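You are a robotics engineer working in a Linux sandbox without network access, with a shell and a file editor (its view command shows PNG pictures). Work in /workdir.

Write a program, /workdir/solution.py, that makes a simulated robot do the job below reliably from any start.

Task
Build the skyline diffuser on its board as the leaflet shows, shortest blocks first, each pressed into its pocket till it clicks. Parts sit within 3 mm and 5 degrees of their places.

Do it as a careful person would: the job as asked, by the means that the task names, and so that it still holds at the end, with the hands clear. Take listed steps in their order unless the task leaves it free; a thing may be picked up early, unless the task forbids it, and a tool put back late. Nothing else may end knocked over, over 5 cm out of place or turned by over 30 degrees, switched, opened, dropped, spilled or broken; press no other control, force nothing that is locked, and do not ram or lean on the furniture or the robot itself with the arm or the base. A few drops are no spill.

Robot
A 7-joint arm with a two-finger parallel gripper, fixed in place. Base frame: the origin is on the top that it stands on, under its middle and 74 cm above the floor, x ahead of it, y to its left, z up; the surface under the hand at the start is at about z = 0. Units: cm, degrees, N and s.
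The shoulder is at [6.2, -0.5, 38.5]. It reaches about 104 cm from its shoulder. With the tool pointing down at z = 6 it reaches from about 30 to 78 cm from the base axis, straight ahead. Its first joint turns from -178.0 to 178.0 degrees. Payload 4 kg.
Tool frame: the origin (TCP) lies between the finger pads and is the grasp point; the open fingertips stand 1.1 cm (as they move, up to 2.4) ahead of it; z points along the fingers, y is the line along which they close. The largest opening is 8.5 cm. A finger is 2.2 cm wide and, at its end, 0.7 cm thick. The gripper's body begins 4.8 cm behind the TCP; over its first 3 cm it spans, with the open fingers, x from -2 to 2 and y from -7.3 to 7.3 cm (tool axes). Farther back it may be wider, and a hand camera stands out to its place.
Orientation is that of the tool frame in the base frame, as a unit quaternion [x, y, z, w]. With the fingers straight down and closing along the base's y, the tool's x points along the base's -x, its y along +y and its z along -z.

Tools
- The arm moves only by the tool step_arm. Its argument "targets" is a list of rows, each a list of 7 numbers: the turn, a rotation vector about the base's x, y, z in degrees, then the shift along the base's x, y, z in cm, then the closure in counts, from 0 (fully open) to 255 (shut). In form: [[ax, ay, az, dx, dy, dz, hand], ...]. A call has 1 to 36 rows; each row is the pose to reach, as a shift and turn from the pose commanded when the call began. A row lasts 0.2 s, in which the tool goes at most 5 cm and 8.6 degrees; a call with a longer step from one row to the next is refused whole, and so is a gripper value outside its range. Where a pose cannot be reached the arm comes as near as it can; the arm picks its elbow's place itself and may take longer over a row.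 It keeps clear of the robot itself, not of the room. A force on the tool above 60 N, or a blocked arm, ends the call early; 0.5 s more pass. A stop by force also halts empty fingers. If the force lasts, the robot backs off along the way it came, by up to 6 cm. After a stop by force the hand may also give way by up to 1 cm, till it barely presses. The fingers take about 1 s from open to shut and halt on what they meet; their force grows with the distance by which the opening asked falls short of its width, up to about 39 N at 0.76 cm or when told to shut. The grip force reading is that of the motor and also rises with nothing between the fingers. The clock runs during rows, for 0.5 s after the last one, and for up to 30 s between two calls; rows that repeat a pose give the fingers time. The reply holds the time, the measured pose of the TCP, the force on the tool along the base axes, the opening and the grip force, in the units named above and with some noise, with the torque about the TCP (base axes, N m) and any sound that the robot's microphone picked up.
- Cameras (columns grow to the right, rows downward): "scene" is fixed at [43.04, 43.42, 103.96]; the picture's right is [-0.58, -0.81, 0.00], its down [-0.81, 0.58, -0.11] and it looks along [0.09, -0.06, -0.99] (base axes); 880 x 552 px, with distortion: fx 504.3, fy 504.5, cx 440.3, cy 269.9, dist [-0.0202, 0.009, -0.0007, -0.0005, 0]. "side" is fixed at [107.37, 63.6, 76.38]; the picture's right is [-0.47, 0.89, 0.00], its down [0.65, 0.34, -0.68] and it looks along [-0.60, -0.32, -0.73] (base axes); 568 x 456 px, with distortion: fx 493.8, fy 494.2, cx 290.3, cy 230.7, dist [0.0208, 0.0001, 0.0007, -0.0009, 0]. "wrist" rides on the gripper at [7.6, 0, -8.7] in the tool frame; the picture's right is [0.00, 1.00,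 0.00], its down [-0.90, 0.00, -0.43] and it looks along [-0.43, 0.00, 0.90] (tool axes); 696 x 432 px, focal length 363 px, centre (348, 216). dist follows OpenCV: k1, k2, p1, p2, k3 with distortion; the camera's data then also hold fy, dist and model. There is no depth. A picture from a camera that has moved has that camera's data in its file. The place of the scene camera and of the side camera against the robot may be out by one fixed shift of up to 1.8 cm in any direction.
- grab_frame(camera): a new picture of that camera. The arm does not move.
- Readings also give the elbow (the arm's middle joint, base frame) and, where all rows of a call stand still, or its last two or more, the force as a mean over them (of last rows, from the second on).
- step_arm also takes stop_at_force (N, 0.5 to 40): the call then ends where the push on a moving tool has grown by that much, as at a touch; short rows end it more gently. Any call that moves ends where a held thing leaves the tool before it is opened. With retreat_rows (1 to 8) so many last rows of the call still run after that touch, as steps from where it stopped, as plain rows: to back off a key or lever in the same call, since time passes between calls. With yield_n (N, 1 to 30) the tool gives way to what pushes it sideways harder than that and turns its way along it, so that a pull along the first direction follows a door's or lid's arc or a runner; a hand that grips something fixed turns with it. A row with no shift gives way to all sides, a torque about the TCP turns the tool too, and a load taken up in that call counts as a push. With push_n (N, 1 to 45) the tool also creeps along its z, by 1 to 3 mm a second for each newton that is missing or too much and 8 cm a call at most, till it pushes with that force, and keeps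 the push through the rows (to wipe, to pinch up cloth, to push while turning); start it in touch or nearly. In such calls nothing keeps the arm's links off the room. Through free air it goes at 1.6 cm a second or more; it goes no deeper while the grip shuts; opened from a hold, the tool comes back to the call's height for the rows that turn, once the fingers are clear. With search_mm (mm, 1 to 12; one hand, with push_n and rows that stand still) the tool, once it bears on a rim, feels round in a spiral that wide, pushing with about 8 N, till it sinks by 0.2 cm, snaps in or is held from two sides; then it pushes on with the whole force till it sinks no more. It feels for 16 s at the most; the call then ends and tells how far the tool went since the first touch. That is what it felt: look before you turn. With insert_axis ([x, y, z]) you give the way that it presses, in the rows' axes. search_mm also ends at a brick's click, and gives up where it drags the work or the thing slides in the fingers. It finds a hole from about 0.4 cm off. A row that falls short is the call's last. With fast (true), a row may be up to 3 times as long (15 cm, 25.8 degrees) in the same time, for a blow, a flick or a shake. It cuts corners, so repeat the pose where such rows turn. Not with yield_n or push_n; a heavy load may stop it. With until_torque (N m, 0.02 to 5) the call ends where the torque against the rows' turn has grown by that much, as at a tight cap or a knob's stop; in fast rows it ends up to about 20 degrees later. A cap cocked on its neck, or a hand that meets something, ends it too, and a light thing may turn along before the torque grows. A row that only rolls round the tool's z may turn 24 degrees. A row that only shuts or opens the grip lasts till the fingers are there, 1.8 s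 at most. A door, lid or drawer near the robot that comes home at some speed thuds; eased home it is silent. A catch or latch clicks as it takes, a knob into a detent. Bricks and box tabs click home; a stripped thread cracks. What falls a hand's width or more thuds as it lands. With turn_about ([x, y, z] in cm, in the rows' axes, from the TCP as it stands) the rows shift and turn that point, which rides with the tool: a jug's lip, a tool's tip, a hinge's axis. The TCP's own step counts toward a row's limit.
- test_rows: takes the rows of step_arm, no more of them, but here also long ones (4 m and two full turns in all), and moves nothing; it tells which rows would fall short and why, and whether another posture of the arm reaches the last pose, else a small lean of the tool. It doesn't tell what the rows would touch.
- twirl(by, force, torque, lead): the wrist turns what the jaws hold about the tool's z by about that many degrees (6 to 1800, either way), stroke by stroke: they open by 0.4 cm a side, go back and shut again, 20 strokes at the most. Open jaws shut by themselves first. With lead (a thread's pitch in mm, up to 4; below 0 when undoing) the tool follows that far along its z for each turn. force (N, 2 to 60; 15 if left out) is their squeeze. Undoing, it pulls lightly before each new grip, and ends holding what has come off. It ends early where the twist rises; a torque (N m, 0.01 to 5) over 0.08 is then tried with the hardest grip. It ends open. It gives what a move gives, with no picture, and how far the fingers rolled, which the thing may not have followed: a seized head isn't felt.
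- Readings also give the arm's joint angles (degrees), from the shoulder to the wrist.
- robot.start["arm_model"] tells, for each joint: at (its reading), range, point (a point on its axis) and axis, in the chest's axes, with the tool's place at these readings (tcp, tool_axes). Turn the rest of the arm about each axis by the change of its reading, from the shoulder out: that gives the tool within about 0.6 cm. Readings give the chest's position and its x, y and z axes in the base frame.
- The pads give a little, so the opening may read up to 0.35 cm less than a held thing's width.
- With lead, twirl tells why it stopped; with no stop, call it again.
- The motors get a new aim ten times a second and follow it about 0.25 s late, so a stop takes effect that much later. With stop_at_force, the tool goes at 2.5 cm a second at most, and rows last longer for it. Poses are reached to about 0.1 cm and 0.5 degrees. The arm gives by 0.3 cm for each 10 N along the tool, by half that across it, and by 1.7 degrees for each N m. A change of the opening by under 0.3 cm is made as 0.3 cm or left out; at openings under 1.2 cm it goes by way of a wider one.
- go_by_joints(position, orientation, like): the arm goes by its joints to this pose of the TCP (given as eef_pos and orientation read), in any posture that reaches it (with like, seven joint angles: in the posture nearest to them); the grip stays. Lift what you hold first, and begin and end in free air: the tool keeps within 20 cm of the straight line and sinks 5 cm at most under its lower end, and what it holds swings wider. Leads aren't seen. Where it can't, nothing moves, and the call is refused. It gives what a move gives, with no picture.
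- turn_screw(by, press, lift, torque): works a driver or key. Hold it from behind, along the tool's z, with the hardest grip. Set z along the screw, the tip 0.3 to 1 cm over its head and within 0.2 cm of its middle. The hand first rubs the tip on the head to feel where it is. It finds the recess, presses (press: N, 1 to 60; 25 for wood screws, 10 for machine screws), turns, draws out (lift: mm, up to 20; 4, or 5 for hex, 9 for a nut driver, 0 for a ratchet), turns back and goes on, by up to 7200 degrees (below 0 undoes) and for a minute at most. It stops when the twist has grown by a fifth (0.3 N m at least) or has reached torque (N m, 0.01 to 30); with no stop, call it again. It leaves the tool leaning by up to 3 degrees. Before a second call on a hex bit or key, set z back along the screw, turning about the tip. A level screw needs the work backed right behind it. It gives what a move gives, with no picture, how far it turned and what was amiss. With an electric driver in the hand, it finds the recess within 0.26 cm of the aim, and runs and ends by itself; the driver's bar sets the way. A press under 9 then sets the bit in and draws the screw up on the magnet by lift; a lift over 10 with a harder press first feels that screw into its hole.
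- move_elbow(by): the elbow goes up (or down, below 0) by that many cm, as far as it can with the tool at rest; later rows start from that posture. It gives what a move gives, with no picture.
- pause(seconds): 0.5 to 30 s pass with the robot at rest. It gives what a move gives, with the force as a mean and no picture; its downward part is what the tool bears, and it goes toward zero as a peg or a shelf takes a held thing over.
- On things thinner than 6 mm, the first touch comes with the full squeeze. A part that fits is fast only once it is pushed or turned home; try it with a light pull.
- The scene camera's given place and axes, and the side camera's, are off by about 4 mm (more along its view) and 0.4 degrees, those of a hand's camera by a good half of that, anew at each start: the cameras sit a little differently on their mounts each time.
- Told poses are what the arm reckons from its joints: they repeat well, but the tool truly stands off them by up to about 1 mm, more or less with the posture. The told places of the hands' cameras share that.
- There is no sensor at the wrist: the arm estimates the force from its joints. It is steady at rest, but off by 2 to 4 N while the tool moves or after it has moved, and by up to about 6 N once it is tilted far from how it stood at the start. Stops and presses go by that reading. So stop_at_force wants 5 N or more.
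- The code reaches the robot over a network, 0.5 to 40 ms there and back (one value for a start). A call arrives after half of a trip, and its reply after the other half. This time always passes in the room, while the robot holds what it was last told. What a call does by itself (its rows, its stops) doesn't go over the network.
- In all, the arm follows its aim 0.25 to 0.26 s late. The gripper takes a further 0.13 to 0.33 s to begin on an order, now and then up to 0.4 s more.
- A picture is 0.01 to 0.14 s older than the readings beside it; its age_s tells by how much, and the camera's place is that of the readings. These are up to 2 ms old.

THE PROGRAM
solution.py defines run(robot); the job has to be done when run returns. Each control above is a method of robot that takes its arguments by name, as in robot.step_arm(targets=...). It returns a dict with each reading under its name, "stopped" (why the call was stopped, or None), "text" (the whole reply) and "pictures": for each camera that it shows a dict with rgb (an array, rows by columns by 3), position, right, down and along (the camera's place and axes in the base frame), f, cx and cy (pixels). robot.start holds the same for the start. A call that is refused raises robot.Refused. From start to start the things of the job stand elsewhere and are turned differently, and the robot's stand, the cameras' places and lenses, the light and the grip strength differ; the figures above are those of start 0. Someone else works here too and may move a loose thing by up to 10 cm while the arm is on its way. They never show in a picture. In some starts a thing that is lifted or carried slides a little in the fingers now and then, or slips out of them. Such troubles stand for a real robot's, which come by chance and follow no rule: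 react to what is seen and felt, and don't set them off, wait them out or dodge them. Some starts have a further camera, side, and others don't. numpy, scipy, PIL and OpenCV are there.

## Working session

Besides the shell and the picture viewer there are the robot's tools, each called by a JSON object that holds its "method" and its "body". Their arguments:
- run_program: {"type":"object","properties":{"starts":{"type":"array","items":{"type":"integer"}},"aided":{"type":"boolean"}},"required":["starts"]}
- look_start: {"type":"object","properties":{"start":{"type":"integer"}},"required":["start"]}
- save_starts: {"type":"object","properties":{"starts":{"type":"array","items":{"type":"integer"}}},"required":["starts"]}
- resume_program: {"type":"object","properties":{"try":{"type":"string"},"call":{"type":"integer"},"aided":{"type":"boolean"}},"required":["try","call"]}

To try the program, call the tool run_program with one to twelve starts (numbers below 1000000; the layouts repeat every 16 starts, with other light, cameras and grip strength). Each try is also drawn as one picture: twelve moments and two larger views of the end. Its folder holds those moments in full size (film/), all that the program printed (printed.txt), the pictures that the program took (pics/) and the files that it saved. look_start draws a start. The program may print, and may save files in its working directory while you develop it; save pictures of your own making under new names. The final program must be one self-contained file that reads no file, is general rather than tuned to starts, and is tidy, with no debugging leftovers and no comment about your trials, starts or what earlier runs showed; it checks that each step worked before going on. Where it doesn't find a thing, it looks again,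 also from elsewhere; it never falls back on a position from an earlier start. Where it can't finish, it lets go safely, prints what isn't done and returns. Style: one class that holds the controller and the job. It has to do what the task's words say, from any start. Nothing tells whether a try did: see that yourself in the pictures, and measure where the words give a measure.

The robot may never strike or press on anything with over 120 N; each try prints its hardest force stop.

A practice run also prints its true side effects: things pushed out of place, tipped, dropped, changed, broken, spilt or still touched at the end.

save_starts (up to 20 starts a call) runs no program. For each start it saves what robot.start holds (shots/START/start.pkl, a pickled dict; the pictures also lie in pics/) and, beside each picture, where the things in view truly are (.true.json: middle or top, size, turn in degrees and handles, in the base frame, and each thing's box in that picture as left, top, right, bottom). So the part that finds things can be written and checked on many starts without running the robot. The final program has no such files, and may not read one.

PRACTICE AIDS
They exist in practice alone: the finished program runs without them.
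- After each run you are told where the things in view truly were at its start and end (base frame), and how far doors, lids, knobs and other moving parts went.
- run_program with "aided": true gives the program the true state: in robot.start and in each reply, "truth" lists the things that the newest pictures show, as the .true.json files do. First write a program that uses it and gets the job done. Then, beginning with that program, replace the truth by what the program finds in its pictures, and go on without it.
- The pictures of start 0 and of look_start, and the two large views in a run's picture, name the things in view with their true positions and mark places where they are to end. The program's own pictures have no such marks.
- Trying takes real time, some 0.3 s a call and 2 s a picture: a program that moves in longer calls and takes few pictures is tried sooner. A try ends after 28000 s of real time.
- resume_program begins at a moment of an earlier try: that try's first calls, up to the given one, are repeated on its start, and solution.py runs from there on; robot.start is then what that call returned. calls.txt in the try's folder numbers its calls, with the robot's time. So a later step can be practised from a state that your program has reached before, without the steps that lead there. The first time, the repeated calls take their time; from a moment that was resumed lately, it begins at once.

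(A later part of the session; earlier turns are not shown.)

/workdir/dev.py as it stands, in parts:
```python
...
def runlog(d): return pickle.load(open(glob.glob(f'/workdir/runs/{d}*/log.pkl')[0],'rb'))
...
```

```bash
cd /workdir && sed -n 230,272p src/3_see.py; cat dev.py; cat calls.py; cat ed.py; ls runs; ls runs/*/ | head -80
```

```text
            picks = [np.argmax(scores * odds * near * (kinds == kind)) for kind in set(kinds[near & (scores * odds > 3)])]
            trials = [self.polish(views, votes, patches, poses[pick], pivot, spread, 12 if anywhere else 7)
                      for pick in picks]
            block = self.confirm(colour, trials, views, ANY_WAY if anywhere else ON_TABLE)
            if block:
                self.blocks.append(block)
                votes = unexplained()
                stale = (scores > 3) & (norm(middles - block.pose[:3, 3], axis=1) < 25)
                scores[stale] = self.evidence(views, votes, patches, poses[stale])[0]
            else:
                for pick in picks:
                    odds[(kinds == kinds[pick]) & (norm(middles - middles[pick], axis=1) < 3)] = 0

    def confirm(self, colour, trials, views, slack):
        """Of trial poses, the block whose edges show best and that has room, if any. Either end may be the foot."""
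        best, found = 0, None
        body, obstacles = grown(self.block_boxes(colour, np.eye(4))[:1], -0.5), self.obstacles()
        for trial in trials:
            if trial.share < 0.45 or trial.total < 0.5 * max(other.total for other in trials):
                continue
            flipped = trial.pose @ shift(0, 0, HEIGHT[colour] + FOOT) @ turn("x", 180)
            for pose in (trial.pose,) if slack is ON_TABLE and abs(flipped[2, 2]) > 0.5 else (trial.pose, flipped):
                block = Record(colour=colour, pose=pose, state="loose", cell=None, slack=slack, moves=0)
                fit = self.fit_block(block, views, slack)
                block.pose = fit.pose
                score = fit.contrast * (1.1 if fit.pose[2, 2] > 0.9 else 1)
                if fit.support > 0.6 and fit.seen > 25 and score > best and clearance(fit.pose[None], body, obstacles) > 0:
                    best, found = score, block
        return found

    def missing(self, colour):
        return COUNT[colour] - sum(block.colour == colour for block in self.blocks)

    # ---------------------------------------------------------------- fitting things by their edges

    def solids(self, *without):
        """The boxes that can hide an edge."""
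        return ([self.board_box(POCKET_LIP - 0.1)] + self.boxes_of(["loose"], without, 0.15)
                + self.boxes_of(["held", "set", "seated"], without, -0.03))

    def in_sight(self, view, points, solids):
        eye = self.eye(view)
        seen = carry(inv(eye), points)
import pickle, json, glob, sys, time, types, importlib.util, numpy as np, cv2
np.set_printoptions(suppress=True,precision=2,linewidth=170)
def load():
    src=''.join(open(f).read() for f in sorted(glob.glob('/workdir/src/*.py')))
    open('/workdir/main.py','w').write(src)
    import main; return main
def truth0(s): return json.load(open(f'/workdir/shots/{s%16}/pics/000_scene.true.json'))['things']
def start(s): return pickle.load(open(f'/workdir/shots/{s}/start.pkl','rb'))
def builder(M,st): return M.DiffuserBuilder(types.SimpleNamespace(start=st,Refused=KeyError))
def logviews(b,path):
    V=[]
    for d in pickle.load(open(path,'rb')):
        if d['cam']=='wrist': b.reading=d['move']; V.append(b.make_view(d['pic'],True))
    return V
def yaw(T): return np.degrees(np.arctan2(T[1,0],T[0,0]))
def compare(M,b,T):
    out=[]
    for k in b.blocks:
        c=M.carry(k.pose,[(0,0,M.HEIGHT[k.colour]/2)])[0]
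        t=min([t for t in T if k.colour in t['name']],key=lambda t:np.linalg.norm(c-t['centre']))
        e=np.linalg.norm(c-t['centre']); tilt=np.degrees(np.arccos(np.clip(k.pose[2,2],-1,1)))
        dy=(yaw(k.pose)-t['yaw']+45)%90-45 if tilt<45 else (np.degrees(np.arctan2(k.pose[1,2],k.pose[0,2]))-t['yaw']+45)%90-45
        out.append((k.colour,e,dy,tilt-t['tilt']))
    return out
def draw(M,b,view,fits=(),k=1,gamma=0.8):
    im=cv2.resize((255*(np.clip(view.image,0,255)[:,:,::-1]/255)**gamma).astype(np.uint8),None,fx=k,fy=k,interpolation=cv2.INTER_CUBIC)
    for f in fits:
        for m in getattr(f,'matches',[]):
            if m.view is view:
                px=b.project(view,M.carry(np.linalg.inv(b.eye(view))@f.pose,m.points))
                for p,t,w in zip(px,m.target,m.weight):
                    cv2.circle(im,tuple(int(v) for v in (p+.5)*k),1,(0,255,0) if w>.5 else (255,0,255),-1)
                    if w>.5 and np.linalg.norm(p-t)>1.3: cv2.line(im,tuple(int(v) for v in (p+.5)*k),tuple(int(v) for v in (t+.5)*k),(0,0,255))
    return im
def tile(ims,n,path='/workdir/v/a.png'):
    ims=list(ims)
    while len(ims)%n: ims.append(np.zeros_like(ims[0]))
    cv2.imwrite(path,np.vstack([np.hstack(ims[i:i+n]) for i in range(0,len(ims),n)]))
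def prepared(M,s):
    b=builder(M,start(s)); V=logviews(b,f'/workdir/runs/006_start{s}/log.pkl')
    b.board=M.Record(pose=b.spot_board(V[:3]).pose)
    b.set_board(b.fit_board(V[:3],calibrate=True).pose)
    b.set_board(b.fit_board(V,reaches=(0.8,0.5,0.3,0.2,0.15),calibrate=True).pose); b.measure_wood(V)
    return b,V
def rectify(M,b,v,P,xs,ys,res=0.1):
    X=np.arange(*xs,res); Y=np.arange(ys[1],ys[0],-res)
    g=M.grid(Y,X,[0])[:,[1,0,2]]
    px=b.project(v,M.carry(np.linalg.inv(b.eye(v))@P,g)).reshape(len(Y),len(X),2)
    return np.ascontiguousarray(np.clip(M.sample(np.array(v.image),px)[:,:,::-1]*1.2,0,255).astype(np.uint8))
def true_poses(M,t):
    col=t['name'].split()[0]; h=M.HEIGHT[col]; c=t['centre']
    if t['tilt']<45: return col,[M.shift(c[0],c[1],c[2]-h/2 if c[2]-h/2>0.2 else 0)@M.turn('z',t['yaw'])]
    return col,[M.shift(c[0],c[1],1.9)@M.turn('z',t['yaw']+k*90)@M.turn('y',90)@M.shift(0,0,-h/2) for k in range(4)]
def tl(T): return round(np.degrees(np.arccos(np.clip(-T[2,2],-1,1))))
def plan_through(M,b):
    out=''
    for _ in range(30):
        col=b.colour_in_turn()
        if not col: break
        t=time.time(); B=[k for k in b.in_state('loose') if k.colour==col]
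        ch=b.choose_pick(B) or b.choose_pick([o for k in B for o in b.blocks_in_way(k)])
        if not ch: return out+f' STUCK {col} {[(k.pose[:2,3].round(),k.pose[:3,2].round(1)) for k in B]}'
        k,g=ch; out+=f' {k.colour[0]}{tl(k.pose@g)}'; b.held,b.grip,k.state=k,g,'held'
        pose,cell=b.choose_place(); b.held=None
        if cell: k.state='seated'; k.cell=cell; k.pose=b.seat(cell); out+=f'>{tl(g)}'
        else: k.state='loose'; k.pose=pose; k.moves+=1; out+=f'>T{"u" if pose[2,2]>.5 else "l"}{tl(pose@g)}'
        if time.time()-t>2: out+=f'({time.time()-t:.0f}s)'
    return out
def runlog(d): return pickle.load(open(glob.glob(f'/workdir/runs/{d}*/log.pkl')[0],'rb'))
def runviews(b,run,lo=0,hi=1e9):
    """call index (1-based in log) -> view"""
    st,L=runlog(run); d=glob.glob(f'/workdir/runs/{run}*')[0]; files=sorted(glob.glob(d+'/pics/*.png'),key=lambda f:int(f.split('/')[-1].split('_')[0])); files=[f for f in files if not f.split('/')[-1].startswith('000')]
    out={}; last=st; k=0; keep=b.reading
    for i,(n,kw,r) in enumerate(L):
        if isinstance(r,str): continue
        if n=='grab_frame':
            f=files[k]; k+=1
            if lo<=i+1<=hi:
                cam=kw['camera']; p=dict(r['pictures'][cam]); p['rgb']=cv2.imread(f)[:,:,::-1]; b.reading=last
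                out[i+1]=b.make_view(p,cam=='wrist'); out[i+1].reading=last; out[i+1].truth=r.get('truth')
        else: last=r
    b.reading=keep
    return out
def runprep(M,run):
    st,L=runlog(run); b=builder(M,st); V=list(runviews(b,run,0,40).values())[:6]
    b.board=M.Record(pose=b.spot_board(V[:3]).pose)
    b.set_board(b.fit_board(V[:3],calibrate=True).pose)
    b.set_board(b.fit_board(V,reaches=(0.8,0.5,0.3,0.2,0.15),calibrate=True).pose); b.measure_wood(V)
    return b,V
from dev import *
from scipy.spatial.transform import Rotation as R
st,L=runlog(sys.argv[1]); last=st
for i,(n,kw,r) in enumerate(L):
    if any(a<=i+1<=b for a,b in eval(sys.argv[2])):
        if isinstance(r,str): print(i+1,n,'REFUSED',np.round(kw.get('like',0)))
        elif n=='grab_frame': print(i+1,n)
        else:
            t=kw.get('targets'); o={k:v for k,v in kw.items() if k not in('targets','position','orientation','like')}
            print(i+1,n[:4],len(t) if t else '',np.round(t[-1],2)[3:] if t else '',o or '','->',r['eef_pos'],'d',np.subtract(r['eef_pos'],last['eef_pos']),(R.from_quat(r['orientation'])*R.from_quat(last['orientation']).inv()).as_rotvec(degrees=True).round(1),'F',r['contact_force'],r['ft_torque'],r['finger_gap'],(r['stopped'] or '')[:40],r.get('heard',''),np.round(r['joint angles']) if len(sys.argv)>3 else '')
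    if n!='grab_frame' and not isinstance(r,str): last=r
def sub(path, old, new):
    s=open(path).read(); assert s.count(old)==1,(path,old[:50],s.count(old)); open(path,'w').write(s.replace(old,new))
def between(path, a, b, new):
    s=open(path).read(); i=s.index(a); j=s.index(b,i) if b else len(s); open(path,'w').write(s[:i]+new+s[j:])
H,R,S,V,P,J=['/workdir/src/'+f for f in '1_head.py 2_robot.py 3_see.py 4_survey.py 5_plan.py 6_job.py'.split()]
002_start0
003_start0
004_start0
005_start0
006_start0
006_start1
006_start12
006_start13
006_start14
006_start2
006_start4
006_start7
007_start0
008_start13
009_start0
009_start13
010_start23
010_start31
runs/002_start0/:
calls.txt
film
film.png
log.pkl
pics
printed.txt
solution.py

runs/003_start0/:
calls.txt
film
film.png
pics
printed.txt
solution.py

runs/004_start0/:
calls.txt
film
film.png
log.pkl
pics
printed.txt
solution.py

runs/005_start0/:
calls.txt
film
film.png
log.pkl
pics
printed.txt
solution.py

runs/006_start0/:
calls.txt
film
film.png
log.pkl
pics
printed.txt
solution.py

runs/006_start1/:
calls.txt
film
film.png
pics
printed.txt
solution.py

runs/006_start12/:
calls.txt
film
film.png
log.pkl
pics
printed.txt
solution.py

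runs/006_start13/:
calls.txt
film
film.png
log.pkl
pics
printed.txt
solution.py

runs/006_start14/:
calls.txt
film
film.png
log.pkl
pics
printed.txt
solution.py

runs/006_start2/:
```

```bash
cd /workdir && cat mock.py; for d in runs/010*; do echo $d; cat $d/printed.txt | cut -c1-170 | head -150; done
```

```text
from dev import *
M=load()
from scipy.spatial.transform import Rotation as Rot
from numpy.linalg import norm, inv
SH=pickle.load(open('sheets.pkl','rb')); SH[10]=(SH[10][0],SH[10][0]@M.shift(0,22,0))
ST={}
class Ref(Exception): pass
class Mock(M.DiffuserBuilder):
    def setq(s,q):
        T=s.forward(q[None])[0]; s.reading=dict(s.reading,**{'eef_pos':T[:3,3],'orientation':Rot.from_matrix(T[:3,:3]).as_quat(),'joint angles':q,'stopped':None})
        if s.held: s.held.pose=s.tool@inv(s.grip)
    def move(s,goal,guard=None):
        if guard in (6,7): goal=M.shift(0,0,.3)@goal
        o,r=M.difference(s.tool,goal); T=s.tool
        for f in np.linspace(0,1,6)[1:]:
            P=M.shift(*(T[:3,3]+f*o)); P[:3,:3]=Rot.from_rotvec(r*f,degrees=True).as_matrix()@T[:3,:3]
            q,fit=s.inverse(P[None],s.joints); s.setq(q[0]); a=s.agility(q)[0]
            if a<0.035 or (np.abs(q[0])>[175,126,175,145,175,117,175]).any(): s.notes.add(f'!q{q[0].round()}a{a:.3f}')
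        return True
    def follow(s,postures):
        s.pieces+=len(postures); s.top=max(s.top,s.forward(postures)[:,2,3].max())
        if len(postures)>1: s.out+=f'~{len(postures)}'
        s.setq(postures[-1])
    def set_gap(s,g): s.reading=dict(s.reading,finger_gap=3.7 if g==0 else g)
    def look(s,*a): return M.Record(hand=[])
    def check_loose(s,*a): pass
    def check_held(s,*a): pass
    def check_board(s,*a): pass
    def shows(s,*a): return True
    def press(s,f): s.clicked=True
    def survey(s):
        n=len(s.overview([(21, -3), (-21, -3), (0, -3)]))
        if n<3: s.notes.add(f'views{n}')
    def take(s,k,g): s.out+=f' {k.colour[0]}{tl(k.pose@g)}'; super().take(k,g)
    def insert(s,c,q): s.out+=f'>{tl(s.grip)}'; super().insert(c,q)
    def put_down(s,p,v): s.out+=f'>T{"u" if p[2,2]>.5 else "l"}{tl(p@s.grip)}'; super().put_down(p,v)
def make(s,seed=0,extra=0):
    if s not in ST: ST[s]=start(s)
    st=ST[s]; rng=np.random.default_rng(seed*100+s)
    b=Mock(types.SimpleNamespace(start=st,Refused=Ref)); b.out=''; b.notes=set(); b.pieces=0; b.top=0
    b.board=M.Record(pose=SH[s][0]); b.sheet=M.Record(pose=SH[s][1])
    b.colours={(i,j):{'R':'red','Y':'yellow','K':'black','T':'teal'}[c] for i,r in enumerate('RYKT TK-R KYRY YRTK'.split()) for j,c in enumerate(r) if c!='-'}
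    TT=truth0(s)[1:]
    for t in sorted(TT,key=lambda t:t['tilt']):
        col,P=true_poses(M,t); others=b.room_boxes()+b.loose_boxes()+[b.board_box()]
        cl=M.clearance(np.array(P),M.DiffuserBuilder.block_boxes(col,np.eye(4)),others)
        P=[p for p,c in zip(P,cl) if c>min(0,cl.max()-.01)]
        b.blocks.append(M.Record(colour=col,pose=P[rng.integers(len(P))],state='loose',cell=None,slack=M.ON_TABLE,moves=0))
    b.table_points+=[k.pose[:2,3] for k in b.blocks]
    for k in rng.permutation(15)[:extra]:
        k=b.blocks[k]
        for _ in range(200):
            g=b.resting_poses(k.colour)[rng.choice(3,p=[.15,.15,.7])]; f=rng.uniform(0,.8)
            xy=(1-f)*k.pose[:2,3]+f*b.board.pose[:2,3]+rng.normal(size=2)*3
            p=M.shift(*xy,0)@M.turn('z',rng.uniform(0,360))@g[0]
            if M.clearance(p[None],b.block_boxes(k.colour,np.eye(4)),b.room_boxes()+b.loose_boxes(k)+[b.board_box()])[0]>0: k.pose=p; break
    b.setq(np.array([b.bearing(b.board.pose[:3,3]),16,0,100,0,43,0.]))
    return b
if __name__=='__main__':
    import io,contextlib
    extra=int(sys.argv[1]); 
    for seed in eval(sys.argv[2]):
      for s in (eval(sys.argv[3]) if len(sys.argv)>3 else range(16)):
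        b=make(s,seed,extra); t=time.time(); f=io.StringIO()
        with contextlib.redirect_stdout(f): b.work(); b.withdraw()
        msgs=f.getvalue().splitlines()
        print(s,seed,len(b.in_state('seated')),f'{time.time()-t:.0f}s',b.out.replace('0>0','')[:330],list(b.notes)[:3] or '',(len(msgs),set(msgs)) if msgs else '',flush=True)
runs/010_start23
BOARD [ 32.19 -39.8 ] [ 0.03 -0.12  0.47  0.14 -0.42 -0.07] 1.0 6 t 40.3
MAP rybttb-rbyryyrtb [ 20.21 -53.27] 6
STOCK 15 views 6 cpu 6 [('b', [26.1, -29.9, 1.9], np.float64(0.0)), ('r', [51.5, -46.7, 1.9], np.float64(-0.0)), ('t', [12.9, -21.0, 1.9], np.float64(0.0)), ('t', [16.3, 
PICK ('yellow', array([ 59.99, -46.09]), 'tilt', 8, 'lean', 8) cpu 0.1 [20] t 40.3
  loose 1.00/62 err [-0.05  0.16 -0.06] tilt 0.0/0
  loose 0.99/133 err [-0.06  0.14 -0.09] tilt 0.0/0
  PLACE (2, 3) cpu 0.0
  held 0.94/66 moved [-0.05  0.03  0.05  0.  ] err [-0.17  0.1  -0.04] tilt 0.1/0
  board 1.00/369 moved [-0.04  0.01  0.02]
  held 0.94/66 moved [ 0.01 -0.02 -0.02 -0.  ] err [-0.21  0.11 -0.06] tilt 0.0/0
  board 1.00/273 moved [ 0.   -0.01  0.06]
  -> set z 3.39
    [48]  snap F=[-3.7, 6.5, 29.0]  z=9.31
  HOME (2, 3)
PICK ('yellow', array([ 32.74, -16.08]), 'tilt', 0, 'lean', 0) cpu 0.1 [50] t 96.3
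  loose 0.97/71 err [-0.08  0.01 -0.06] tilt 0.0/0
  loose 0.96/144 err [-0.08  0.01 -0.08] tilt 0.0/0
  PLACE (0, 1) cpu 0.0
  held 0.88/67 moved [-0.13 -0.11  0.05 -0.  ] err [-0.13  0.02 -0.04] tilt 0.1/0
  board 0.98/267 moved [ 0.05  0.02 -0.02]
  held 0.88/67 moved [ 0.02  0.   -0.05 -0.  ] err [-0.09  0.   -0.02] tilt 0.0/0
  board 0.98/219 moved [-0.02 -0.01  0.03]
  -> set z 3.4
    [79]  snap F=[-3.4, 8.2, 27.3]  z=9.22
  HOME (0, 1)
PICK ('yellow', array([ 33.74, -58.86]), 'tilt', 15, 'lean', 15) cpu 0.1 [81] t 142.0
  loose 0.90/62 err [-0.07  0.03 -0.06] tilt 0.0/0
  loose 0.90/124 err [-0.09  0.01 -0.08] tilt 0.0/0
  PLACE (2, 1) cpu 0.0
  held 0.87/64 moved [-0.24 -0.02  0.02  0.  ] err [-0.14  0.13 -0.14] tilt 0.2/0
  board 0.96/346 moved [-0.04  0.01 -0.1 ]
  held 0.94/64 moved [ 0.04  0.04 -0.04  0.  ] err [-0.16  0.12 -0.04] tilt 0.3/0
  board 0.99/290 moved [-0.03  0.01  0.01]
  -> set z 4.01
    [108]  snap F=[-5.5, 7.7, 24.9]  z=9.43
  HOME (2, 1)
PICK ('yellow', array([ 24.53, -13.84]), 'tilt', 68, 'lean', 68) cpu 0.1 [110] t 190.0
  loose 1.00/28 err [ 0.01  0.2  -0.05] tilt 0.0/0
  loose 0.99/99 err [-0.07  0.17 -0.12] tilt 0.0/0
  PLACE (array([ 34.97, -19.97,   0.  ]), np.float64(1.0)) cpu 0.1
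  held 0.91/60 moved [-0.07  0.12 -0.04  0.  ] err [-0.16  0.06 -0.24] tilt 0.3/0
PICK ('yellow', array([ 34.97, -19.97]), 'tilt', 0, 'lean', 0) cpu 0.0 [135] t 234.3
  loose 0.99/71 err [-0.08  0.05 -0.06] tilt 0.0/0
  loose 0.98/144 err [-0.1   0.03 -0.07] tilt 0.0/0
  PLACE (3, 0) cpu 0.0
  held 0.90/67 moved [-0.01  0.13 -0.05 -0.  ] err [ 0.01  0.12 -0.02] tilt 0.3/1
  board 0.93/361 moved [ 0.05 -0.02 -0.09]
  held 0.92/67 moved [-0.02  0.05  0.01  0.  ] err [-0.04  0.16 -0.09] tilt 0.2/0
  board 0.86/299 moved [-0.01  0.04  0.17]
  -> set z 3.38
    [167]  snap F=[-3.3, 5.7, 24.1]  z=9.23
  HOME (3, 0)
PICK ('teal', array([ 44.57, -47.8 ]), 'tilt', 0, 'lean', 0) cpu 0.2 [169] t 288.9
  loose 0.99/87 err [-0.07  0.03 -0.02] tilt 0.0/0
  loose 0.98/176 err [-0.09  0.01 -0.05] tilt 0.0/0
  PLACE (3, 2) cpu 0.0
  held 0.96/81 moved [-0.05  0.16  1.56 -0.  ] err [ 0.01  0.2  -0.05] tilt 0.1/1
  board 0.92/375 moved [ 0.02 -0.04 -0.07]
  held 0.98/81 moved [ 0.03 -0.01 -0.02 -0.  ] err [-0.06  0.16 -0.07] tilt 0.1/1
  board 0.87/348 moved [-0.01  0.01  0.02]
  -> set z 3.35
    [196]  snap F=[-4.8, 6.1, 28.7]  z=11.72
  HOME (3, 2)
PICK ('teal', array([ 16.29, -39.96]), 'tilt', 8, 'lean', 98) cpu 0.2 [198] t 342.4
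  loose 1.00/93 err [-0.04  0.04 -0.  ] tilt 90.0/90
  loose 1.00/186 err [-0.03  0.04 -0.01] tilt 90.0/90
  PLACE (array([ 55.86, -51.35,   1.9 ]), np.float64(6.123233995736766e-17)) cpu 0.2
  held 0.89/48 moved [-0.06 -0.12  0.09 -0.  ] err [-0.08  0.04 -0.07] tilt 90.1/90
PICK ('teal', array([ 55.86, -51.35]), 'tilt', 30, 'lean', 60) cpu 0.2 [221] t 391.0
  loose 0.99/93 err [-0.12  0.12 -0.01] tilt 90.0/90
  loose 0.99/184 err [-0.12  0.09 -0.01] tilt 90.0/90
  PLACE (1, 0) cpu 0.0
  held 0.97/67 moved [-0.3   0.03 -0.05 -0.  ] err [-0.07  0.05 -0.21] tilt 0.4/1
  board 0.80/45 moved [-0.12  0.02  0.21]
  held 0.94/65 moved [ 0.02  0.04  0.02 -0.  ] err [-0.15  0.05 -0.2 ] tilt 0.2/0
  board 0.90/59 moved [-0.01 -0.01 -0.27]
  -> set z 3.24
  board 0.92/531 moved [0.11 0.   0.04]
    [257]  snap F=[-4.3, 7.0, 24.8]  z=11.72
  HOME (1, 0)
PICK None cpu 0.0 [259] t 457.5
PICK ('black', array([  6.31, -30.35]), 'tilt', 0, 'lean', 0) cpu 0.2 [259] t 457.5
  loose 0.98/115 err [-0.1   0.14 -0.07] tilt 0.0/0
  loose 0.97/230 err [-0.11  0.14 -0.11] tilt 0.0/0
  PLACE (array([ 35.  , -19.97,   0.  ]), np.float64(1.0)) cpu 0.2
  held 0.95/107 moved [ 0.13 -0.1  -0.03  0.  ] err [-0.14  0.12 -0.12] tilt 0.1/0
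PICK ('teal', array([ 12.89, -21.05]), 'tilt', 30, 'lean', 60) cpu 0.2 [281] t 490.8
  loose 0.99/93 err [-0.09  0.1  -0.01] tilt 90.0/90
  loose 0.99/184 err [-0.05  0.13 -0.03] tilt 90.0/90
  PLACE (array([  6.71, -28.43,   0.  ]), np.float64(1.0)) cpu 0.2
Looking again: there is no free way for the arm.
STOCK 15 views 3 cpu 2 [('b', [26.1, -29.9, 1.9], np.float64(0.0)), ('r', [51.5, -46.7, 1.9], np.float64(-0.0))] t 527.8
  PLACE (array([  9.6 , -31.33,   0.  ]), np.float64(1.0)) cpu 0.1
  held 0.98/58 moved [-0.25 -0.03 -0.11 -0.  ] err [-0.07  0.09 -0.18] tilt 0.3/0
PICK ('teal', array([  9.6 , -31.33]), 'tilt', 0, 'lean', 0) cpu 0.0 [318] t 554.6
  loose 0.98/87 err [-0.03  0.15 -0.03] tilt 0.0/0
  loose 0.98/176 err [-0.03  0.2  -0.06] tilt 0.0/0
  PLACE (0, 3) cpu 0.0
  held 0.94/84 moved [-0.11  0.02  0.06  0.01] err [-0.15  0.16 -0.05] tilt 0.2/0
  board 0.91/361 moved [-0.04  0.05  0.11]
  held 0.98/91 moved [-0.02 -0.02  0.04  0.01] err [-0.22  0.15 -0.1 ] tilt 0.6/1
  board 0.89/234 moved [ 0.01  0.   -0.12]
  -> set z 4.03
    [353]  snap F=[-3.5, 6.8, 28.8]  z=11.72
  HOME (0, 3)
PICK ('red', array([ 39.33, -53.15]), 'tilt', 0, 'lean', 0) cpu 0.4 [355] t 607.9
  loose 0.95/101 err [-0.16  0.11 -0.08] tilt 0.0/0
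  loose 0.97/202 err [-0.18  0.11 -0.11] tilt 0.0/0
  PLACE (1, 3) cpu 0.0
  held 0.94/103 moved [-0.04  0.01 -0.06  0.01] err [-0.17  0.2  -0.02] tilt 0.2/0
  board 0.88/411 moved [-0.01 -0.    0.03]
  held 0.96/103 moved [ 0.01 -0.01 -0.03  0.  ] err [-0.16  0.12 -0.05] tilt 0.3/0
  board 0.89/376 moved [-0.02  0.02  0.03]
  -> set z 3.39
    [384]  snap F=[-4.0, 5.4, 29.2]  z=14.22
  HOME (1, 3)
PICK ('red', array([ 41.06, -25.2 ]), 'tilt', 0, 'lean', 0) cpu 0.3 [386] t 651.2
  loose 0.97/101 err [-0.11  0.18 -0.08] tilt 0.0/0
  loose 0.98/202 err [-0.12  0.19 -0.11] tilt 0.0/0
  PLACE (2, 2) cpu 0.0
  held 0.94/95 moved [-0.03  0.16 -0.04  0.01] err [-0.02  0.21  0.  ] tilt 0.0/0
  board 0.83/461 moved [ 0.04  0.01 -0.03]
  held 0.95/95 moved [ 0.08 -0.   -0.01  0.01] err [ 0.01  0.21 -0.03] tilt 0.4/1
  board 0.84/443 moved [-0.02 -0.04 -0.03]
  -> set z 3.43
    [414]  snap F=[-4.7, 6.3, 27.4]  z=14.22
  HOME (2, 2)
PICK ('red', array([ 42.53, -63.1 ]), 'tilt', 8, 'lean', 8) cpu 0.3 [416] t 695.1
  loose 0.99/92 err [-0.11  0.12 -0.08] tilt 0.0/0
  loose 0.98/184 err [-0.12  0.12 -0.11] tilt 0.0/0
  PLACE (3, 1) cpu 0.0
  held 0.83/94 moved [-0.1   0.03  0.05  0.  ] err [-0.13  0.14 -0.13] tilt 0.1/0
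  board 0.95/425 moved [-0.01 -0.    0.01]
  held 0.84/94 moved [ 0.01 -0.02 -0.02  0.  ] err [-0.15  0.16 -0.08] tilt 0.1/0
  board 0.95/417 moved [ 0.    0.02 -0.01]
  -> set z 3.37
    [442]   F=[-3.3, 3.7, 25.0]  z=14.44
    [444]  pop F=[-4.3, 5.8, 32.8]  z=14.49
    [446]   F=[-6.8, 10.1, 40.5]  z=14.48
  NO CLICK (3, 1)
PICK ('red', array([ 51.54, -46.74]), 'tilt', 8, 'lean', 82) cpu 0.2 [448] t 747.4
  loose 0.73/133 err [-0.04  0.08  0.01] tilt 90.0/90
  loose 0.74/262 err [-0.05  0.08  0.01] tilt 90.0/90
  PLACE (array([ 52.38, -46.83,   1.9 ]), np.float64(6.123233995736766e-17)) cpu 0.2
  held 0.79/103 moved [ 0.    0.13  0.08 -1.31] err [-0.02  0.18 -0.09] tilt 89.1/90
PICK ('red', array([ 52.38, -46.83]), 'tilt', 60, 'lean', 30) cpu 0.3 [469] t 782.6
  loose 0.99/107 err [-0.12  0.15 -0.  ] tilt 90.0/90
  loose 1.00/214 err [-0.11  0.14 -0.02] tilt 90.0/90
  PLACE (0, 0) cpu 0.0
  held 0.93/98 moved [-0.06 -0.11  0.12  4.12] err [-0.09  0.1   0.14] tilt 3.9/0
runs/010_start31
BOARD [61.92  0.58] [ 0.1   0.24 -0.04  0.12 -0.01  0.15] 1.0 6 t 44.0
MAP rybttb-rbyryyrtb [ 63.1  -23.36] 6
STOCK 15 views 6 cpu 6 [('t', [38.1, -9.7, 1.9], np.float64(0.0)), ('t', [43.0, -17.0, 1.9], np.float64(-0.0))] t 44.0
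PICK ('yellow', array([47.54, 16.88]), 'tilt', 0, 'lean', 0) cpu 0.1 [20] t 44.0
  loose 0.98/71 err [-0.18  0.03 -0.04] tilt 0.0/0
  loose 0.98/144 err [-0.2   0.01 -0.05] tilt 0.0/0
  PLACE (2, 3) cpu 0.0
  held 0.96/68 moved [-0.06 -0.04  0.    0.  ] err [-0.3   0.05 -0.05] tilt 0.2/0
  board 1.00/315 moved [0.01 0.02 0.04]
  held 0.96/67 moved [-0.05 -0.02 -0.    0.  ] err [-0.31  0.08  0.01] tilt 0.4/0
  board 0.98/261 moved [-0.01  0.02 -0.02]
  -> set z 4.19
    [48]   F=[-5.4, -1.2, 18.2]  z=9.32
    [50]  snap F=[-11.0, -1.8, 33.8]  z=9.2
  HOME (2, 3)
PICK ('yellow', array([ 76.53, -14.41]), 'tilt', 7, 'lean', 8) cpu 0.1 [52] t 102.4
  loose 0.94/62 err [-0.26 -0.01 -0.06] tilt 0.0/0
  loose 0.89/133 err [-0.27  0.   -0.06] tilt 0.0/0
  PLACE (0, 1) cpu 0.0
  held 0.92/65 moved [ 0.09 -0.13 -0.01 -0.  ] err [-0.16 -0.12 -0.01] tilt 0.3/1
  board 1.00/314 moved [-0.02 -0.07  0.02]
  held 0.94/63 moved [ 0.   -0.    0.03 -0.  ] err [-0.16 -0.1  -0.03] tilt 0.2/0
  board 0.99/218 moved [ 0.01 -0.02  0.13]
  -> set z 4.11
    [81] stopped in row 10: the force on the tool passed its limit at 60 N (the readings are from after the stop); the commanded pose is now the measured one snap F=[-1.7
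  HOME (0, 1)
PICK ('yellow', array([37.72,  7.26]), 'tilt', 0, 'lean', 0) cpu 0.0 [82] t 148.5
  loose 0.95/71 err [-0.13  0.13 -0.04] tilt 0.0/0
  loose 0.96/144 err [-0.11  0.14 -0.04] tilt 0.0/0
  PLACE (3, 0) cpu 0.0
  held 0.90/68 moved [-0.08  0.08  0.03 -0.  ] err [-0.16  0.17  0.01] tilt 0.2/0
  board 0.96/334 moved [0.03 0.11 0.02]
  held 0.90/68 moved [-0.02 -0.01 -0.   -0.  ] err [-0.16  0.22  0.01] tilt 0.2/1
  board 0.94/233 moved [ 0.03 -0.03 -0.21]
  -> set z 4.07
    [111]  snap F=[-3.4, -1.9, 11.7]  z=9.22
  HOME (3, 0)
PICK None cpu 0.0 [113] t 201.5
PICK ('black', array([82.8 ,  3.68]), 'tilt', 15, 'lean', 15) cpu 0.3 [113] t 201.5
  loose 1.00/106 err [-0.33  0.1   0.02] tilt 0.0/0
  loose 1.00/212 err [-0.33  0.1  -0.01] tilt 0.0/0
  PLACE (array([ 50.91, -14.15,   0.  ]), np.float64(1.0)) cpu 0.2
  held 0.98/99 moved [0.01 0.03 0.09 0.  ] err [-0.28  0.18 -0.02] tilt 0.3/1
PICK ('yellow', array([84.82,  9.76]), 'tilt', 15, 'lean', 15) cpu 0.0 [135] t 237.8
  loose 0.99/62 err [-0.28  0.12 -0.05] tilt 0.0/0
  loose 0.98/124 err [-0.29  0.13 -0.08] tilt 0.0/0
  PLACE (2, 1) cpu 0.0
  held 0.94/54 moved [-0.08 -0.07  0.01 -0.  ] err [-0.29  0.12 -0.05] tilt 0.4/0
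  board 0.94/357 moved [-0.12  0.    0.02]
  held 0.97/54 moved [ 0.03 -0.02 -0.    0.  ] err [-0.32  0.12 -0.04] tilt 0.3/0
  board 0.96/339 moved [-0.01  0.01  0.05]
  -> set z 4.04
    [164]   F=[-11.1, -1.0, 24.2]  z=9.5
    [166]   F=[-13.5, 0.3, 29.7]  z=9.48
    [168]   F=[-16.9, -1.2, 34.7]  z=9.46
  NO CLICK (2, 1)
PICK ('teal', array([75.91,  4.82]), 'tilt', 0, 'lean', 0) cpu 0.3 [170] t 291.5
  loose 0.88/75 err [-0.16 -0.08  0.  ] tilt 0.0/0
  loose 0.89/151 err [-0.16 -0.09 -0.01] tilt 0.0/0
  PLACE (3, 2) cpu 0.0
  held 0.96/82 moved [-0.02  0.07 -0.02  0.  ] err [-0.06  0.18 -0.01] tilt 0.1/0
  board 0.90/379 moved [ 0.15 -0.02 -0.03]
  held 0.95/83 moved [-0.02  0.02  0.    0.  ] err [-0.14  0.21 -0.02] tilt 0.1/0
  board 0.89/329 moved [ 0.    0.05 -0.09]
  -> set z 4.08
    [199]  snap F=[-8.8, -1.1, 24.4]  z=11.71
  HOME (3, 2)
PICK ('teal', array([38.11, -9.73]), 'tilt', 0, 'lean', 90) cpu 0.3 [201] t 344.6
  loose 0.91/93 err [-0.12 -0.06  0.01] tilt 90.0/90
  loose 0.93/186 err [-0.13 -0.05 -0.  ] tilt 90.0/90
  PLACE (array([44.98, 12.03,  1.9 ]), np.float64(6.123233995736766e-17)) cpu 0.3
  held 0.98/50 moved [-0.05 -0.17  0.09 -0.  ] err [-0.18 -0.19 -0.11] tilt 90.1/90
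PICK ('teal', array([44.98, 12.03]), 'tilt', 30, 'lean', 60) cpu 0.0 [223] t 390.3
  loose 0.99/93 err [-0.14 -0.06 -0.  ] tilt 90.0/90
  loose 0.99/184 err [-0.13 -0.08  0.03] tilt 90.0/90
  PLACE (1, 0) cpu 0.0
  held 0.95/67 moved [-0.27 -0.07  0.08  3.24] err [-0.23  0.08 -0.21] tilt 3.3/4
  board 0.93/15 moved [-0.13  0.06 -0.82]
  held 0.90/67 moved [-0.01  0.01 -0.01  0.  ] err [-0.21  0.06 -0.23] tilt 0.0/1
  board 0.73/56 moved [-0.11 -0.12  0.93]
  -> set z 3.21
  board 0.92/537 moved [ 0.15  0.02 -0.08]
    [259]  snap F=[-8.7, -0.3, 21.3]  z=11.71
  HOME (1, 0)
PICK None cpu 0.0 [261] t 453.7
PICK ('black', array([ 50.91, -14.15]), 'tilt', 0, 'lean', 0) cpu 0.4 [261] t 453.7
  loose 0.96/115 err [-0.25  0.09  0.  ] tilt 0.0/0
  loose 0.96/230 err [-0.25  0.09 -0.01] tilt 0.1/0
  PLACE (array([44.89, 15.54,  0.  ]), np.float64(1.0)) cpu 0.2
  held 0.95/107 moved [ 0.01 -0.1  -0.1  -0.  ] err [-0.25 -0.04 -0.02] tilt 0.4/1
PICK ('teal', array([ 42.95, -16.99]), 'tilt', 0, 'lean', 90) cpu 0.2 [283] t 485.8
  loose 0.71/116 err [-0.09  0.07  0.  ] tilt 90.0/90
  loose 0.73/230 err [-0.06  0.07  0.01] tilt 90.0/90
  PLACE (array([35.6 ,  3.86,  1.9 ]), np.float64(6.123233995736766e-17)) cpu 0.2
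  held 0.84/102 moved [-0.15 -0.14 -0.01 -1.66] err [-0.22 -0.01  0.01] tilt 88.3/90
  PLACE (array([37.99, -8.14,  1.9 ]), np.float64(6.123233995736766e-17)) cpu 0.3
  held 0.88/102 moved [ 0.02  0.17 -0.02 -0.  ] err [-0.16  0.09  0.04] tilt 90.2/92
PICK ('teal', array([37.99, -8.14]), 'tilt', 60, 'lean', 30) cpu 0.3 [307] t 535.8
  loose 0.93/89 err [-0.16  0.19 -0.  ] tilt 90.0/90
  loose 0.95/181 err [-0.13  0.21 -0.02] tilt 90.0/90
  PLACE (0, 3) cpu 0.0
REFUSED go_by_joints it found no way there; nothing moved
  held 0.92/84 moved [-0.18 -0.14  0.23  2.9 ] err [-0.2  -0.04  0.16] tilt 2.8/4
  board 0.94/129 moved [ 0.12  0.03 -0.29]
  held 0.77/82 moved [-0.03  0.   -0.32  7.09] err [-0.2   0.51  0.43] tilt 7.4/6
  board 0.93/173 moved [-0.06  0.    0.43]
    [344] SEARCH   F=[-9.4, 4.5, 9.8] [-0.1, 0.66, -0.19] z=10.44
  -> set z 4.28
  board 0.84/379 moved [-0.07  0.01 -0.24]
    [356]   F=[-7.3, 1.2, 27.1]  z=12.58
    [358]   F=[-9.0, 1.5, 32.2]  z=12.57
    [360]   F=[-13.0, 1.2, 40.4]  z=12.58
Looking again: the teal block does not sit in its pocket.
STOCK 14 views 11 cpu 71 [] t 748.9
Looking again: no teal block is to be seen.
STOCK 14 views 11 cpu 66 [] t 875.6
Looking again: no teal block is to be seen.
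STOCK 14 views 11 cpu 77 [] t 1010.1
Looking again: no teal block is to be seen.
STOCK 14 views 11 cpu 72 [] t 1142.4
Looking again: no teal block is to be seen.
STOCK 14 views 11 cpu 79 [] t 1278.3
Looking again: no teal block is to be seen.
STOCK 14 views 11 cpu 93 [] t 1418.6
Looking again: no teal block is to be seen.
STOCK 14 views 11 cpu 106 [] t 1584.1
Looking again: no teal block is to be seen.
STOCK 14 views 11 cpu 94 [] t 1746.7
Looking again: no teal block is to be seen.
STOCK 14 views 11 cpu 97 [] t 1900.5
Looking again: no teal block is to be seen.
Not done: no block has clicked home in row 1, column 1; row 1, column 3; row 1, column 4; row 2, column 2; row 2, column 4; row 3, column 1; row 3, column 3; row 4, colum
END t 1924.6 calls 678 seated 6
```

```bash
cd /workdir && python calls.py 010_start23 '[(432,450)]' | cut -c1-260; python - <<'E'
from dev import *
st,L=runlog('010_start23')
for i,(n,kw,r) in enumerate(L):
    if n=='grab_frame' and (425<i<460 or i>len(L)-12):
        print(i+1,[(t['name'][:3],t['centre'],t['tilt']) for t in r['truth'] if 'block' in t['name'] and abs(t['centre'][0]-32)<10 and abs(t['centre'][1]+40)<10])
print(L[443][2]['text'])
print(L[443][2]['truth'][:2] if 'truth' in L[443][2] else '')
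E
sed -n 150,260p runs/010_start23/printed.txt | cut -c1-150
```

```text
432 step 4 [  0.09   0.02  -1.31 255.  ] {'stop_at_force': 9.0} -> [37.2, -37.37, 20.43] d [ 0.07  0.12 -1.37] [0. 0. 0.] F [0.5, -0.1, 0.6] [0.15, -0.01, -0.03] 3.81   
433 grab_frame
434 step 2 [  0.    -0.1    0.04 255.  ]  -> [37.22, -37.54, 20.51] d [ 0.02 -0.17  0.08] [-0.4  0.4  0.1] F [0.9, 0.5, -1.0] [0.15, -0.07, -0.13] 3.81   
435 step 2 [ -0.02   0.07  -0.04 255.  ]  -> [37.14, -37.47, 20.41] d [-0.08  0.07 -0.1 ] [ 0.6 -0.6 -0.1] F [0.8, -0.2, -0.5] [0.23, -0.07, -0.03] 3.81   
436 step 20 [  0.     0.    -9.45 255.  ] {'stop_at_force': 7} -> [37.14, -37.47, 11.23] d [ 0.    0.   -9.18] [-0.1  0.1  0. ] F [-0.4, 0.4, 3.3] [0.0, -0.07, 0.02] 3.81 stopped in row 20: the force on the tool  
437 step 3 [ 0.  0.  0. 93.]  -> [37.13, -37.47, 11.23] d [-0.01  0.    0.  ] [0. 0. 0.] F [0.0, 0.6, 2.3] [-0.01, -0.08, 0.01] 5.4   
438 step 3 [-0.01 -0.01  4.33 93.  ]  -> [37.15, -37.43, 15.6] d [0.02 0.04 4.37] [0. 0. 0.] F [1.0, 0.4, -0.9] [-0.07, 0.18, -0.07] 5.4   
439 step 3 [  0.   0.   0. 255.]  -> [37.16, -37.45, 15.51] d [ 0.01 -0.02 -0.09] [0. 0. 0.] F [0.1, 0.2, 0.6] [-0.07, 0.11, 0.0] 0.0   
440 step 3 [  0.63  -0.63   0.34 255.  ] {'stop_at_force': 9.0} -> [37.81, -38.05, 15.84] d [ 0.65 -0.6   0.33] [0. 0. 0.] F [0.1, 0.1, 1.4] [-0.01, -0.05, 0.07] 0.0   
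441 step 5 [ -0.02  -0.03  -1.89 255.  ] {'stop_at_force': 7} -> [37.83, -38.21, 14.49] d [ 0.02 -0.16 -1.35] [-0.  -0.1 -0. ] F [0.3, 0.7, 0.6] [-0.02, 0.07, -0.03] 0.0 stopped in row 5: the force on the tool   
442 step 10 [  0.07  -0.06  -1.39 255.  ]  -> [38.14, -38.5, 14.44] d [ 0.31 -0.29 -0.05] [-0.5 -0.3  0.1] F [-3.3, 3.7, 25.0] [0.17, -0.24, -0.06] 0.0   
443 step 4 [  0.24  -0.23   1.34 255.  ]  -> [38.17, -38.56, 14.52] d [ 0.03 -0.06  0.08] [ 0.2  0.3 -0. ] F [-1.3, 1.1, 3.8] [0.04, -0.17, 0.04] 0.0   
444 step 10 [  0.08  -0.08  -1.71 255.  ]  -> [38.4, -38.8, 14.49] d [ 0.23 -0.24 -0.03] [-0.1 -0.2  0. ] F [-4.3, 5.8, 32.8] [0.48, 0.25, 0.03] 0.0  pop 
445 step 4 [  0.15  -0.16   1.68 255.  ]  -> [38.39, -38.75, 14.58] d [-0.01  0.05  0.09] [ 0.1  0.2 -0.1] F [-0.2, 0.6, 2.9] [0.14, 0.01, 0.01] 0.0   
446 step 10 [  0.1   -0.1   -2.03 255.  ]  -> [38.55, -38.93, 14.48] d [ 0.16 -0.18 -0.1 ] [0.2 0.2 0. ] F [-6.8, 10.1, 40.5] [0.48, 0.55, -0.01] 0.0   
447 step 4 [  0.06  -0.08   1.93 255.  ]  -> [38.54, -38.92, 14.51] d [-0.01  0.01  0.03] [-0.  -0.1  0. ] F [0.3, 1.7, 5.4] [0.09, 0.18, 0.0] 0.0   
448 step 2 [  0.   0.   2. 255.]  -> [38.56, -38.88, 16.31] d [0.02 0.04 1.8 ] [-0.1 -0.1  0.1] F [0.3, -1.2, -0.1] [0.23, -0.09, -0.02] 0.0   
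449 step 3 [ 0.  0.  0. 93.]  -> [38.55, -38.88, 16.29] d [-0.01  0.   -0.02] [0. 0. 0.] F [0.3, -1.0, 0.0] [0.21, -0.08, -0.02] 5.43   
450 go_b    -> [49.71, -42.34, 14.64] d [11.16 -3.46 -1.65] [  0.3   0.4 -22.4] F [-1.1, 0.4, 0.0] [-0.1, -0.21, 0.08] 5.43   
431 [('yel', [28.9, -46.1, 5.1], 0), ('yel', [28.9, -34.8, 5.1], 0), ('yel', [40.2, -40.5, 5.1], 0), ('yel', [34.5, -40.5, 5.1], 0), ('tea', [34.5, -34.8, 6.3], 0), ('tea', [23.2, -40.5, 6.3], 0), ('tea', [34.5, -46.1, 6.3], 0), ('red', [26.0, -37.6, 7.6], 0), ('red', [31.7, -37.6, 7.6], 0), ('red', [37.3, -37.7, 18.3], 0)]
433 [('yel', [28.9, -46.1, 5.1], 0), ('yel', [28.9, -34.8, 5.1], 0), ('yel', [40.2, -40.5, 5.1], 0), ('yel', [34.5, -40.5, 5.1], 0), ('tea', [34.5, -34.8, 6.3], 0), ('tea', [23.2, -40.5, 6.3], 0), ('tea', [34.5, -46.1, 6.3], 0), ('red', [26.0, -37.6, 7.6], 0), ('red', [31.7, -37.6, 7.6], 0), ('red', [37.4, -37.6, 16.9], 0)]
452 [('yel', [28.9, -46.1, 5.1], 0), ('yel', [28.9, -34.8, 5.1], 0), ('yel', [40.3, -40.5, 5.3], 4), ('yel', [34.5, -40.5, 5.1], 0), ('tea', [34.5, -34.8, 6.3], 0), ('tea', [23.2, -40.5, 6.3], 0), ('tea', [34.5, -46.1, 6.3], 0), ('red', [26.0, -37.6, 7.6], 0), ('red', [31.7, -37.6, 7.6], 0), ('red', [37.7, -38.0, 7.8], 7)]
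454 [('yel', [28.9, -46.1, 5.1], 0), ('yel', [28.9, -34.8, 5.1], 0), ('yel', [40.3, -40.5, 5.3], 4), ('yel', [34.5, -40.5, 5.1], 0), ('tea', [34.5, -34.8, 6.3], 0), ('tea', [23.2, -40.5, 6.3], 0), ('tea', [34.5, -46.1, 6.3], 0), ('red', [26.0, -37.6, 7.6], 0), ('red', [31.7, -37.6, 7.6], 0), ('red', [37.7, -38.0, 7.8], 7)]
750 [('yel', [28.9, -46.1, 5.1], 0), ('yel', [28.9, -34.8, 5.1], 0), ('yel', [40.2, -40.5, 5.2], 0), ('yel', [34.5, -40.5, 5.1], 0), ('tea', [34.5, -34.8, 6.3], 0), ('tea', [23.2, -40.5, 6.3], 0), ('tea', [34.5, -46.1, 6.3], 0), ('red', [31.7, -49.0, 7.6], 0), ('red', [26.0, -37.6, 7.6], 0), ('red', [31.7, -37.6, 7.6], 0), ('red', [37.4, -37.6, 7.7], 0), ('bla', [31.7, -43.3, 8.8], 0), ('bla', [26.0, -43.3, 8.8], 0), ('bla', [37.4, -43.3, 8.9], 0), ('bla', [31.7, -32.0, 8.8], 0)]
t: 741.2
eef_pos: [38.4, -38.8, 14.49]
orientation: [0.921, -0.382, 0.066, 0.026]
contact_force: [-4.3, 5.8, 32.8]
mean force: [-4.3, 6.01, 32.81]
ft_torque: [0.48, 0.25, 0.03]
finger_gap: 0.0
grasp_force: 17.1
joint angles: [-50.7, 40.8, 0.3, 102.7, -2.4, 28.5, 7.8]
elbow: [22.98, -21.61, 70.31]
joints allow a turn about the tool's z of: [240.0, -220.0]
chest position: [-0.0, 0.02, 38.46]
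chest axes: [[1.0, 0.0, 0.0004], [0.0, 1.0, -0.0004], [-0.0004, 0.0004, 1.0]]
heard: pop
[{'name': 'diffuser board', 'centre': [32.3, -39.9, 2.2], 'size': [18.8, 20.4, 4.4], 'yaw': 135.0, 'tilt': 0, 'foot_top_z': [0.0, 4.4]}, {'name': 'yellow block', 'centre': [28.9, -46.1, 5.1], 'size': [3.8, 3.8, 3.5], 'yaw': 135.0, 'tilt': 0, 'foot_top_z': [3.3, 6.8]}]
  held 0.93/98 moved [-0.06 -0.11  0.12  4.12] err [-0.09  0.1   0.14] tilt 3.9/0
  board 0.98/152 moved [0.07 0.05 0.12]
  PLACE (array([ 52.46, -46.73,   1.9 ]), np.float64(6.123233995736766e-17)) cpu 0.2
  held 1.00/97 moved [ 0.1   0.28 -0.04 -3.65] err [-0.09  0.2  -0.01] tilt 86.3/86
PICK ('red', array([ 52.46, -46.73]), 'tilt', 60, 'lean', 30) cpu 0.4 [493] t 843.2
  loose 1.00/107 err [-0.07  0.19 -0.  ] tilt 90.0/90
  loose 1.00/214 err [-0.09  0.21 -0.02] tilt 90.0/90
  PLACE (0, 0) cpu 0.0
  held 0.93/98 moved [-0.11  0.13  0.21  3.86] err [-0.12  0.1   0.13] tilt 3.8/1
  board 0.90/359 moved [-0.07 -0.1  -0.11]
  PLACE (array([ 52.39, -46.88,   1.9 ]), np.float64(6.123233995736766e-17)) cpu 0.2
  held 1.00/97 moved [ 0.07  0.03 -0.01 -3.37] err [-0.07  0.16 -0.05] tilt 86.5/86
PICK ('red', array([ 52.39, -46.88]), 'tilt', 60, 'lean', 30) cpu 0.3 [518] t 886.5
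  loose 1.00/107 err [-0.03  0.19  0.  ] tilt 90.0/90
  loose 1.00/214 err [-0.02  0.2  -0.02] tilt 90.0/90
  PLACE (0, 0) cpu 0.0
REFUSED go_by_joints it found no way there; nothing moved
  held 0.91/97 moved [-0.14 -0.12  0.09  3.72] err [-0.05  0.06  0.12] tilt 3.9/0
  board 0.95/151 moved [0.07 0.08 0.08]
  PLACE (array([ 52.46, -46.76,   1.9 ]), np.float64(6.123233995736766e-17)) cpu 0.2
  held 0.99/97 moved [ 0.09  0.28 -0.07 -3.16] err [-0.07  0.22 -0.05] tilt 87.1/87
PICK ('red', array([ 52.46, -46.76]), 'tilt', 60, 'lean', 30) cpu 0.3 [548] t 943.3
  loose 1.00/107 err [-0.02  0.18  0.  ] tilt 90.0/90
  loose 1.00/214 err [-0.01  0.2  -0.04] tilt 90.0/90
  PLACE (0, 0) cpu 0.0
  held 0.94/96 moved [-0.13  0.18  0.1   3.97] err [-0.07  0.11  0.1 ] tilt 4.2/0
  board 0.86/359 moved [-0.08 -0.06 -0.15]
  PLACE (array([ 52.37, -46.88,   1.9 ]), np.float64(6.123233995736766e-17)) cpu 0.2
  held 1.00/98 moved [ 0.12 -0.01  0.01 -3.48] err [-0.12  0.15 -0.06] tilt 86.5/86
PICK ('red', array([ 52.37, -46.88]), 'tilt', 30, 'lean', 60) cpu 0.3 [574] t 987.6
  loose 1.00/107 err [-0.09  0.09 -0.  ] tilt 90.0/90
  loose 1.00/210 err [-0.09  0.05 -0.01] tilt 90.0/90
  PLACE (array([ 54.77, -42.72,   0.  ]), np.float64(1.0)) cpu 0.2
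  held 0.99/82 moved [-0.28  0.06 -0.04  0.  ] err [-0.14  0.06 -0.2 ] tilt 0.2/0
PICK ('red', array([ 54.77, -42.72]), 'tilt', 0, 'lean', 0) cpu 0.0 [596] t 1037.0
  loose 0.96/92 err [-0.1   0.08 -0.07] tilt 0.0/0
  loose 0.96/202 err [-0.12  0.11 -0.09] tilt 0.0/0
  PLACE (0, 0) cpu 0.0
  held 0.94/95 moved [ 0.17 -0.14 -0.    0.  ] err [-0.08  0.   -0.03] tilt 0.1/0
  board 0.93/352 moved [0.04 0.05 0.12]
  held 0.90/95 moved [-0.04  0.01 -0.03  0.  ] err [-0.17 -0.04 -0.04] tilt 0.2/0
  board 0.93/321 moved [-0.01 -0.04 -0.03]
  -> set z 3.39
    [626]  snap F=[-2.3, 5.9, 23.0]  z=14.21
  HOME (0, 0)
PICK ('black', array([ 35.33, -20.13]), 'tilt', 0, 'lean', 0) cpu 0.5 [628] t 1090.1
  loose 0.92/115 err [-0.13  0.04 -0.03] tilt 0.0/0
  loose 0.94/230 err [-0.13  0.04 -0.07] tilt 0.0/0
  PLACE (3, 3) cpu 0.0
  held 0.90/117 moved [-0.18  0.   -0.02  0.01] err [-0.22  0.21 -0.03] tilt 0.2/0
  board 0.92/418 moved [-0.01 -0.   -0.06]
  held 0.95/110 moved [-0.03  0.01  0.07  0.89] err [-0.18  0.15 -0.08] tilt 1.1/0
  board 0.90/416 moved [-0.02 -0.01  0.03]
  -> set z 3.36
    [656]  snap F=[-3.2, 5.6, 28.6]  z=16.72
  HOME (3, 3)
PICK ('black', array([ 52.4 , -55.77]), 'tilt', 8, 'lean', 8) cpu 0.4 [658] t 1134.4
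  loose 1.00/106 err [-0.15  0.14 -0.05] tilt 0.0/0
  loose 1.00/212 err [-0.14  0.12 -0.09] tilt 0.0/0
  PLACE (0, 2) cpu 0.0
  held 0.90/108 moved [ 0.09 -0.1  -0.03  0.01] err [-0.17 -0.05 -0.07] tilt 0.1/0
  board 0.86/449 moved [ 0.08  0.   -0.  ]
  held 0.89/108 moved [-0.02  0.01  0.02  0.01] err [-0.18 -0.01 -0.11] tilt 0.2/0
  board 0.85/441 moved [-0.03 -0.04 -0.01]
  -> set z 3.33
    [686]  snap F=[-2.2, 6.6, 26.5]  z=16.82
  HOME (0, 2)
PICK ('black', array([ 27.84, -20.68]), 'tilt', 0, 'lean', 0) cpu 0.3 [688] t 1182.1
  loose 0.99/115 err [-0.18  0.06 -0.05] tilt 0.0/0
  loose 0.99/230 err [-0.18  0.08 -0.09] tilt 0.0/0
  PLACE (1, 1) cpu 0.0
  held 0.92/107 moved [ 0.09 -0.13  0.32  0.  ] err [-0.17 -0.02 -0.05] tilt 0.3/0
  board 0.89/415 moved [-0.04  0.03  0.02]
  held 0.92/107 moved [0.02 0.   0.01 0.  ] err [-0.17 -0.04 -0.08] tilt 0.4/0
  board 0.90/415 moved [0.02 0.   0.03]
  -> set z 3.37
    [716]  snap F=[-3.0, 7.2, 25.1]  z=16.71
  HOME (1, 1)
PICK ('black', array([ 26.12, -29.91]), 'tilt', 30, 'lean', 60) cpu 0.4 [718] t 1232.8
  loose 1.00/99 err [-0.13  0.1   0.01] tilt 90.0/90
  loose 0.99/216 err [-0.07  0.14 -0.02] tilt 90.0/90
  PLACE (2, 0) cpu 0.0
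  held 0.93/94 moved [-0.45  0.15  0.32  2.16] err [-0.09  0.11 -0.27] tilt 2.5/3
  board 0.89/71 moved [0.07 0.09 0.07]
  held 0.96/95 moved [-0.01 -0.02  0.01  0.  ] err [-0.02  0.12 -0.24] tilt 0.1/0
  board 0.86/142 moved [0.01 0.02 0.09]
  -> set z 3.19
  board 0.95/530 moved [-0.11 -0.08 -0.16]
    [754]  snap F=[-4.0, 3.9, 22.7]  z=16.7
  HOME (2, 0)
The diffuser is built.
END t 1306.9 calls 757 seated 15
```

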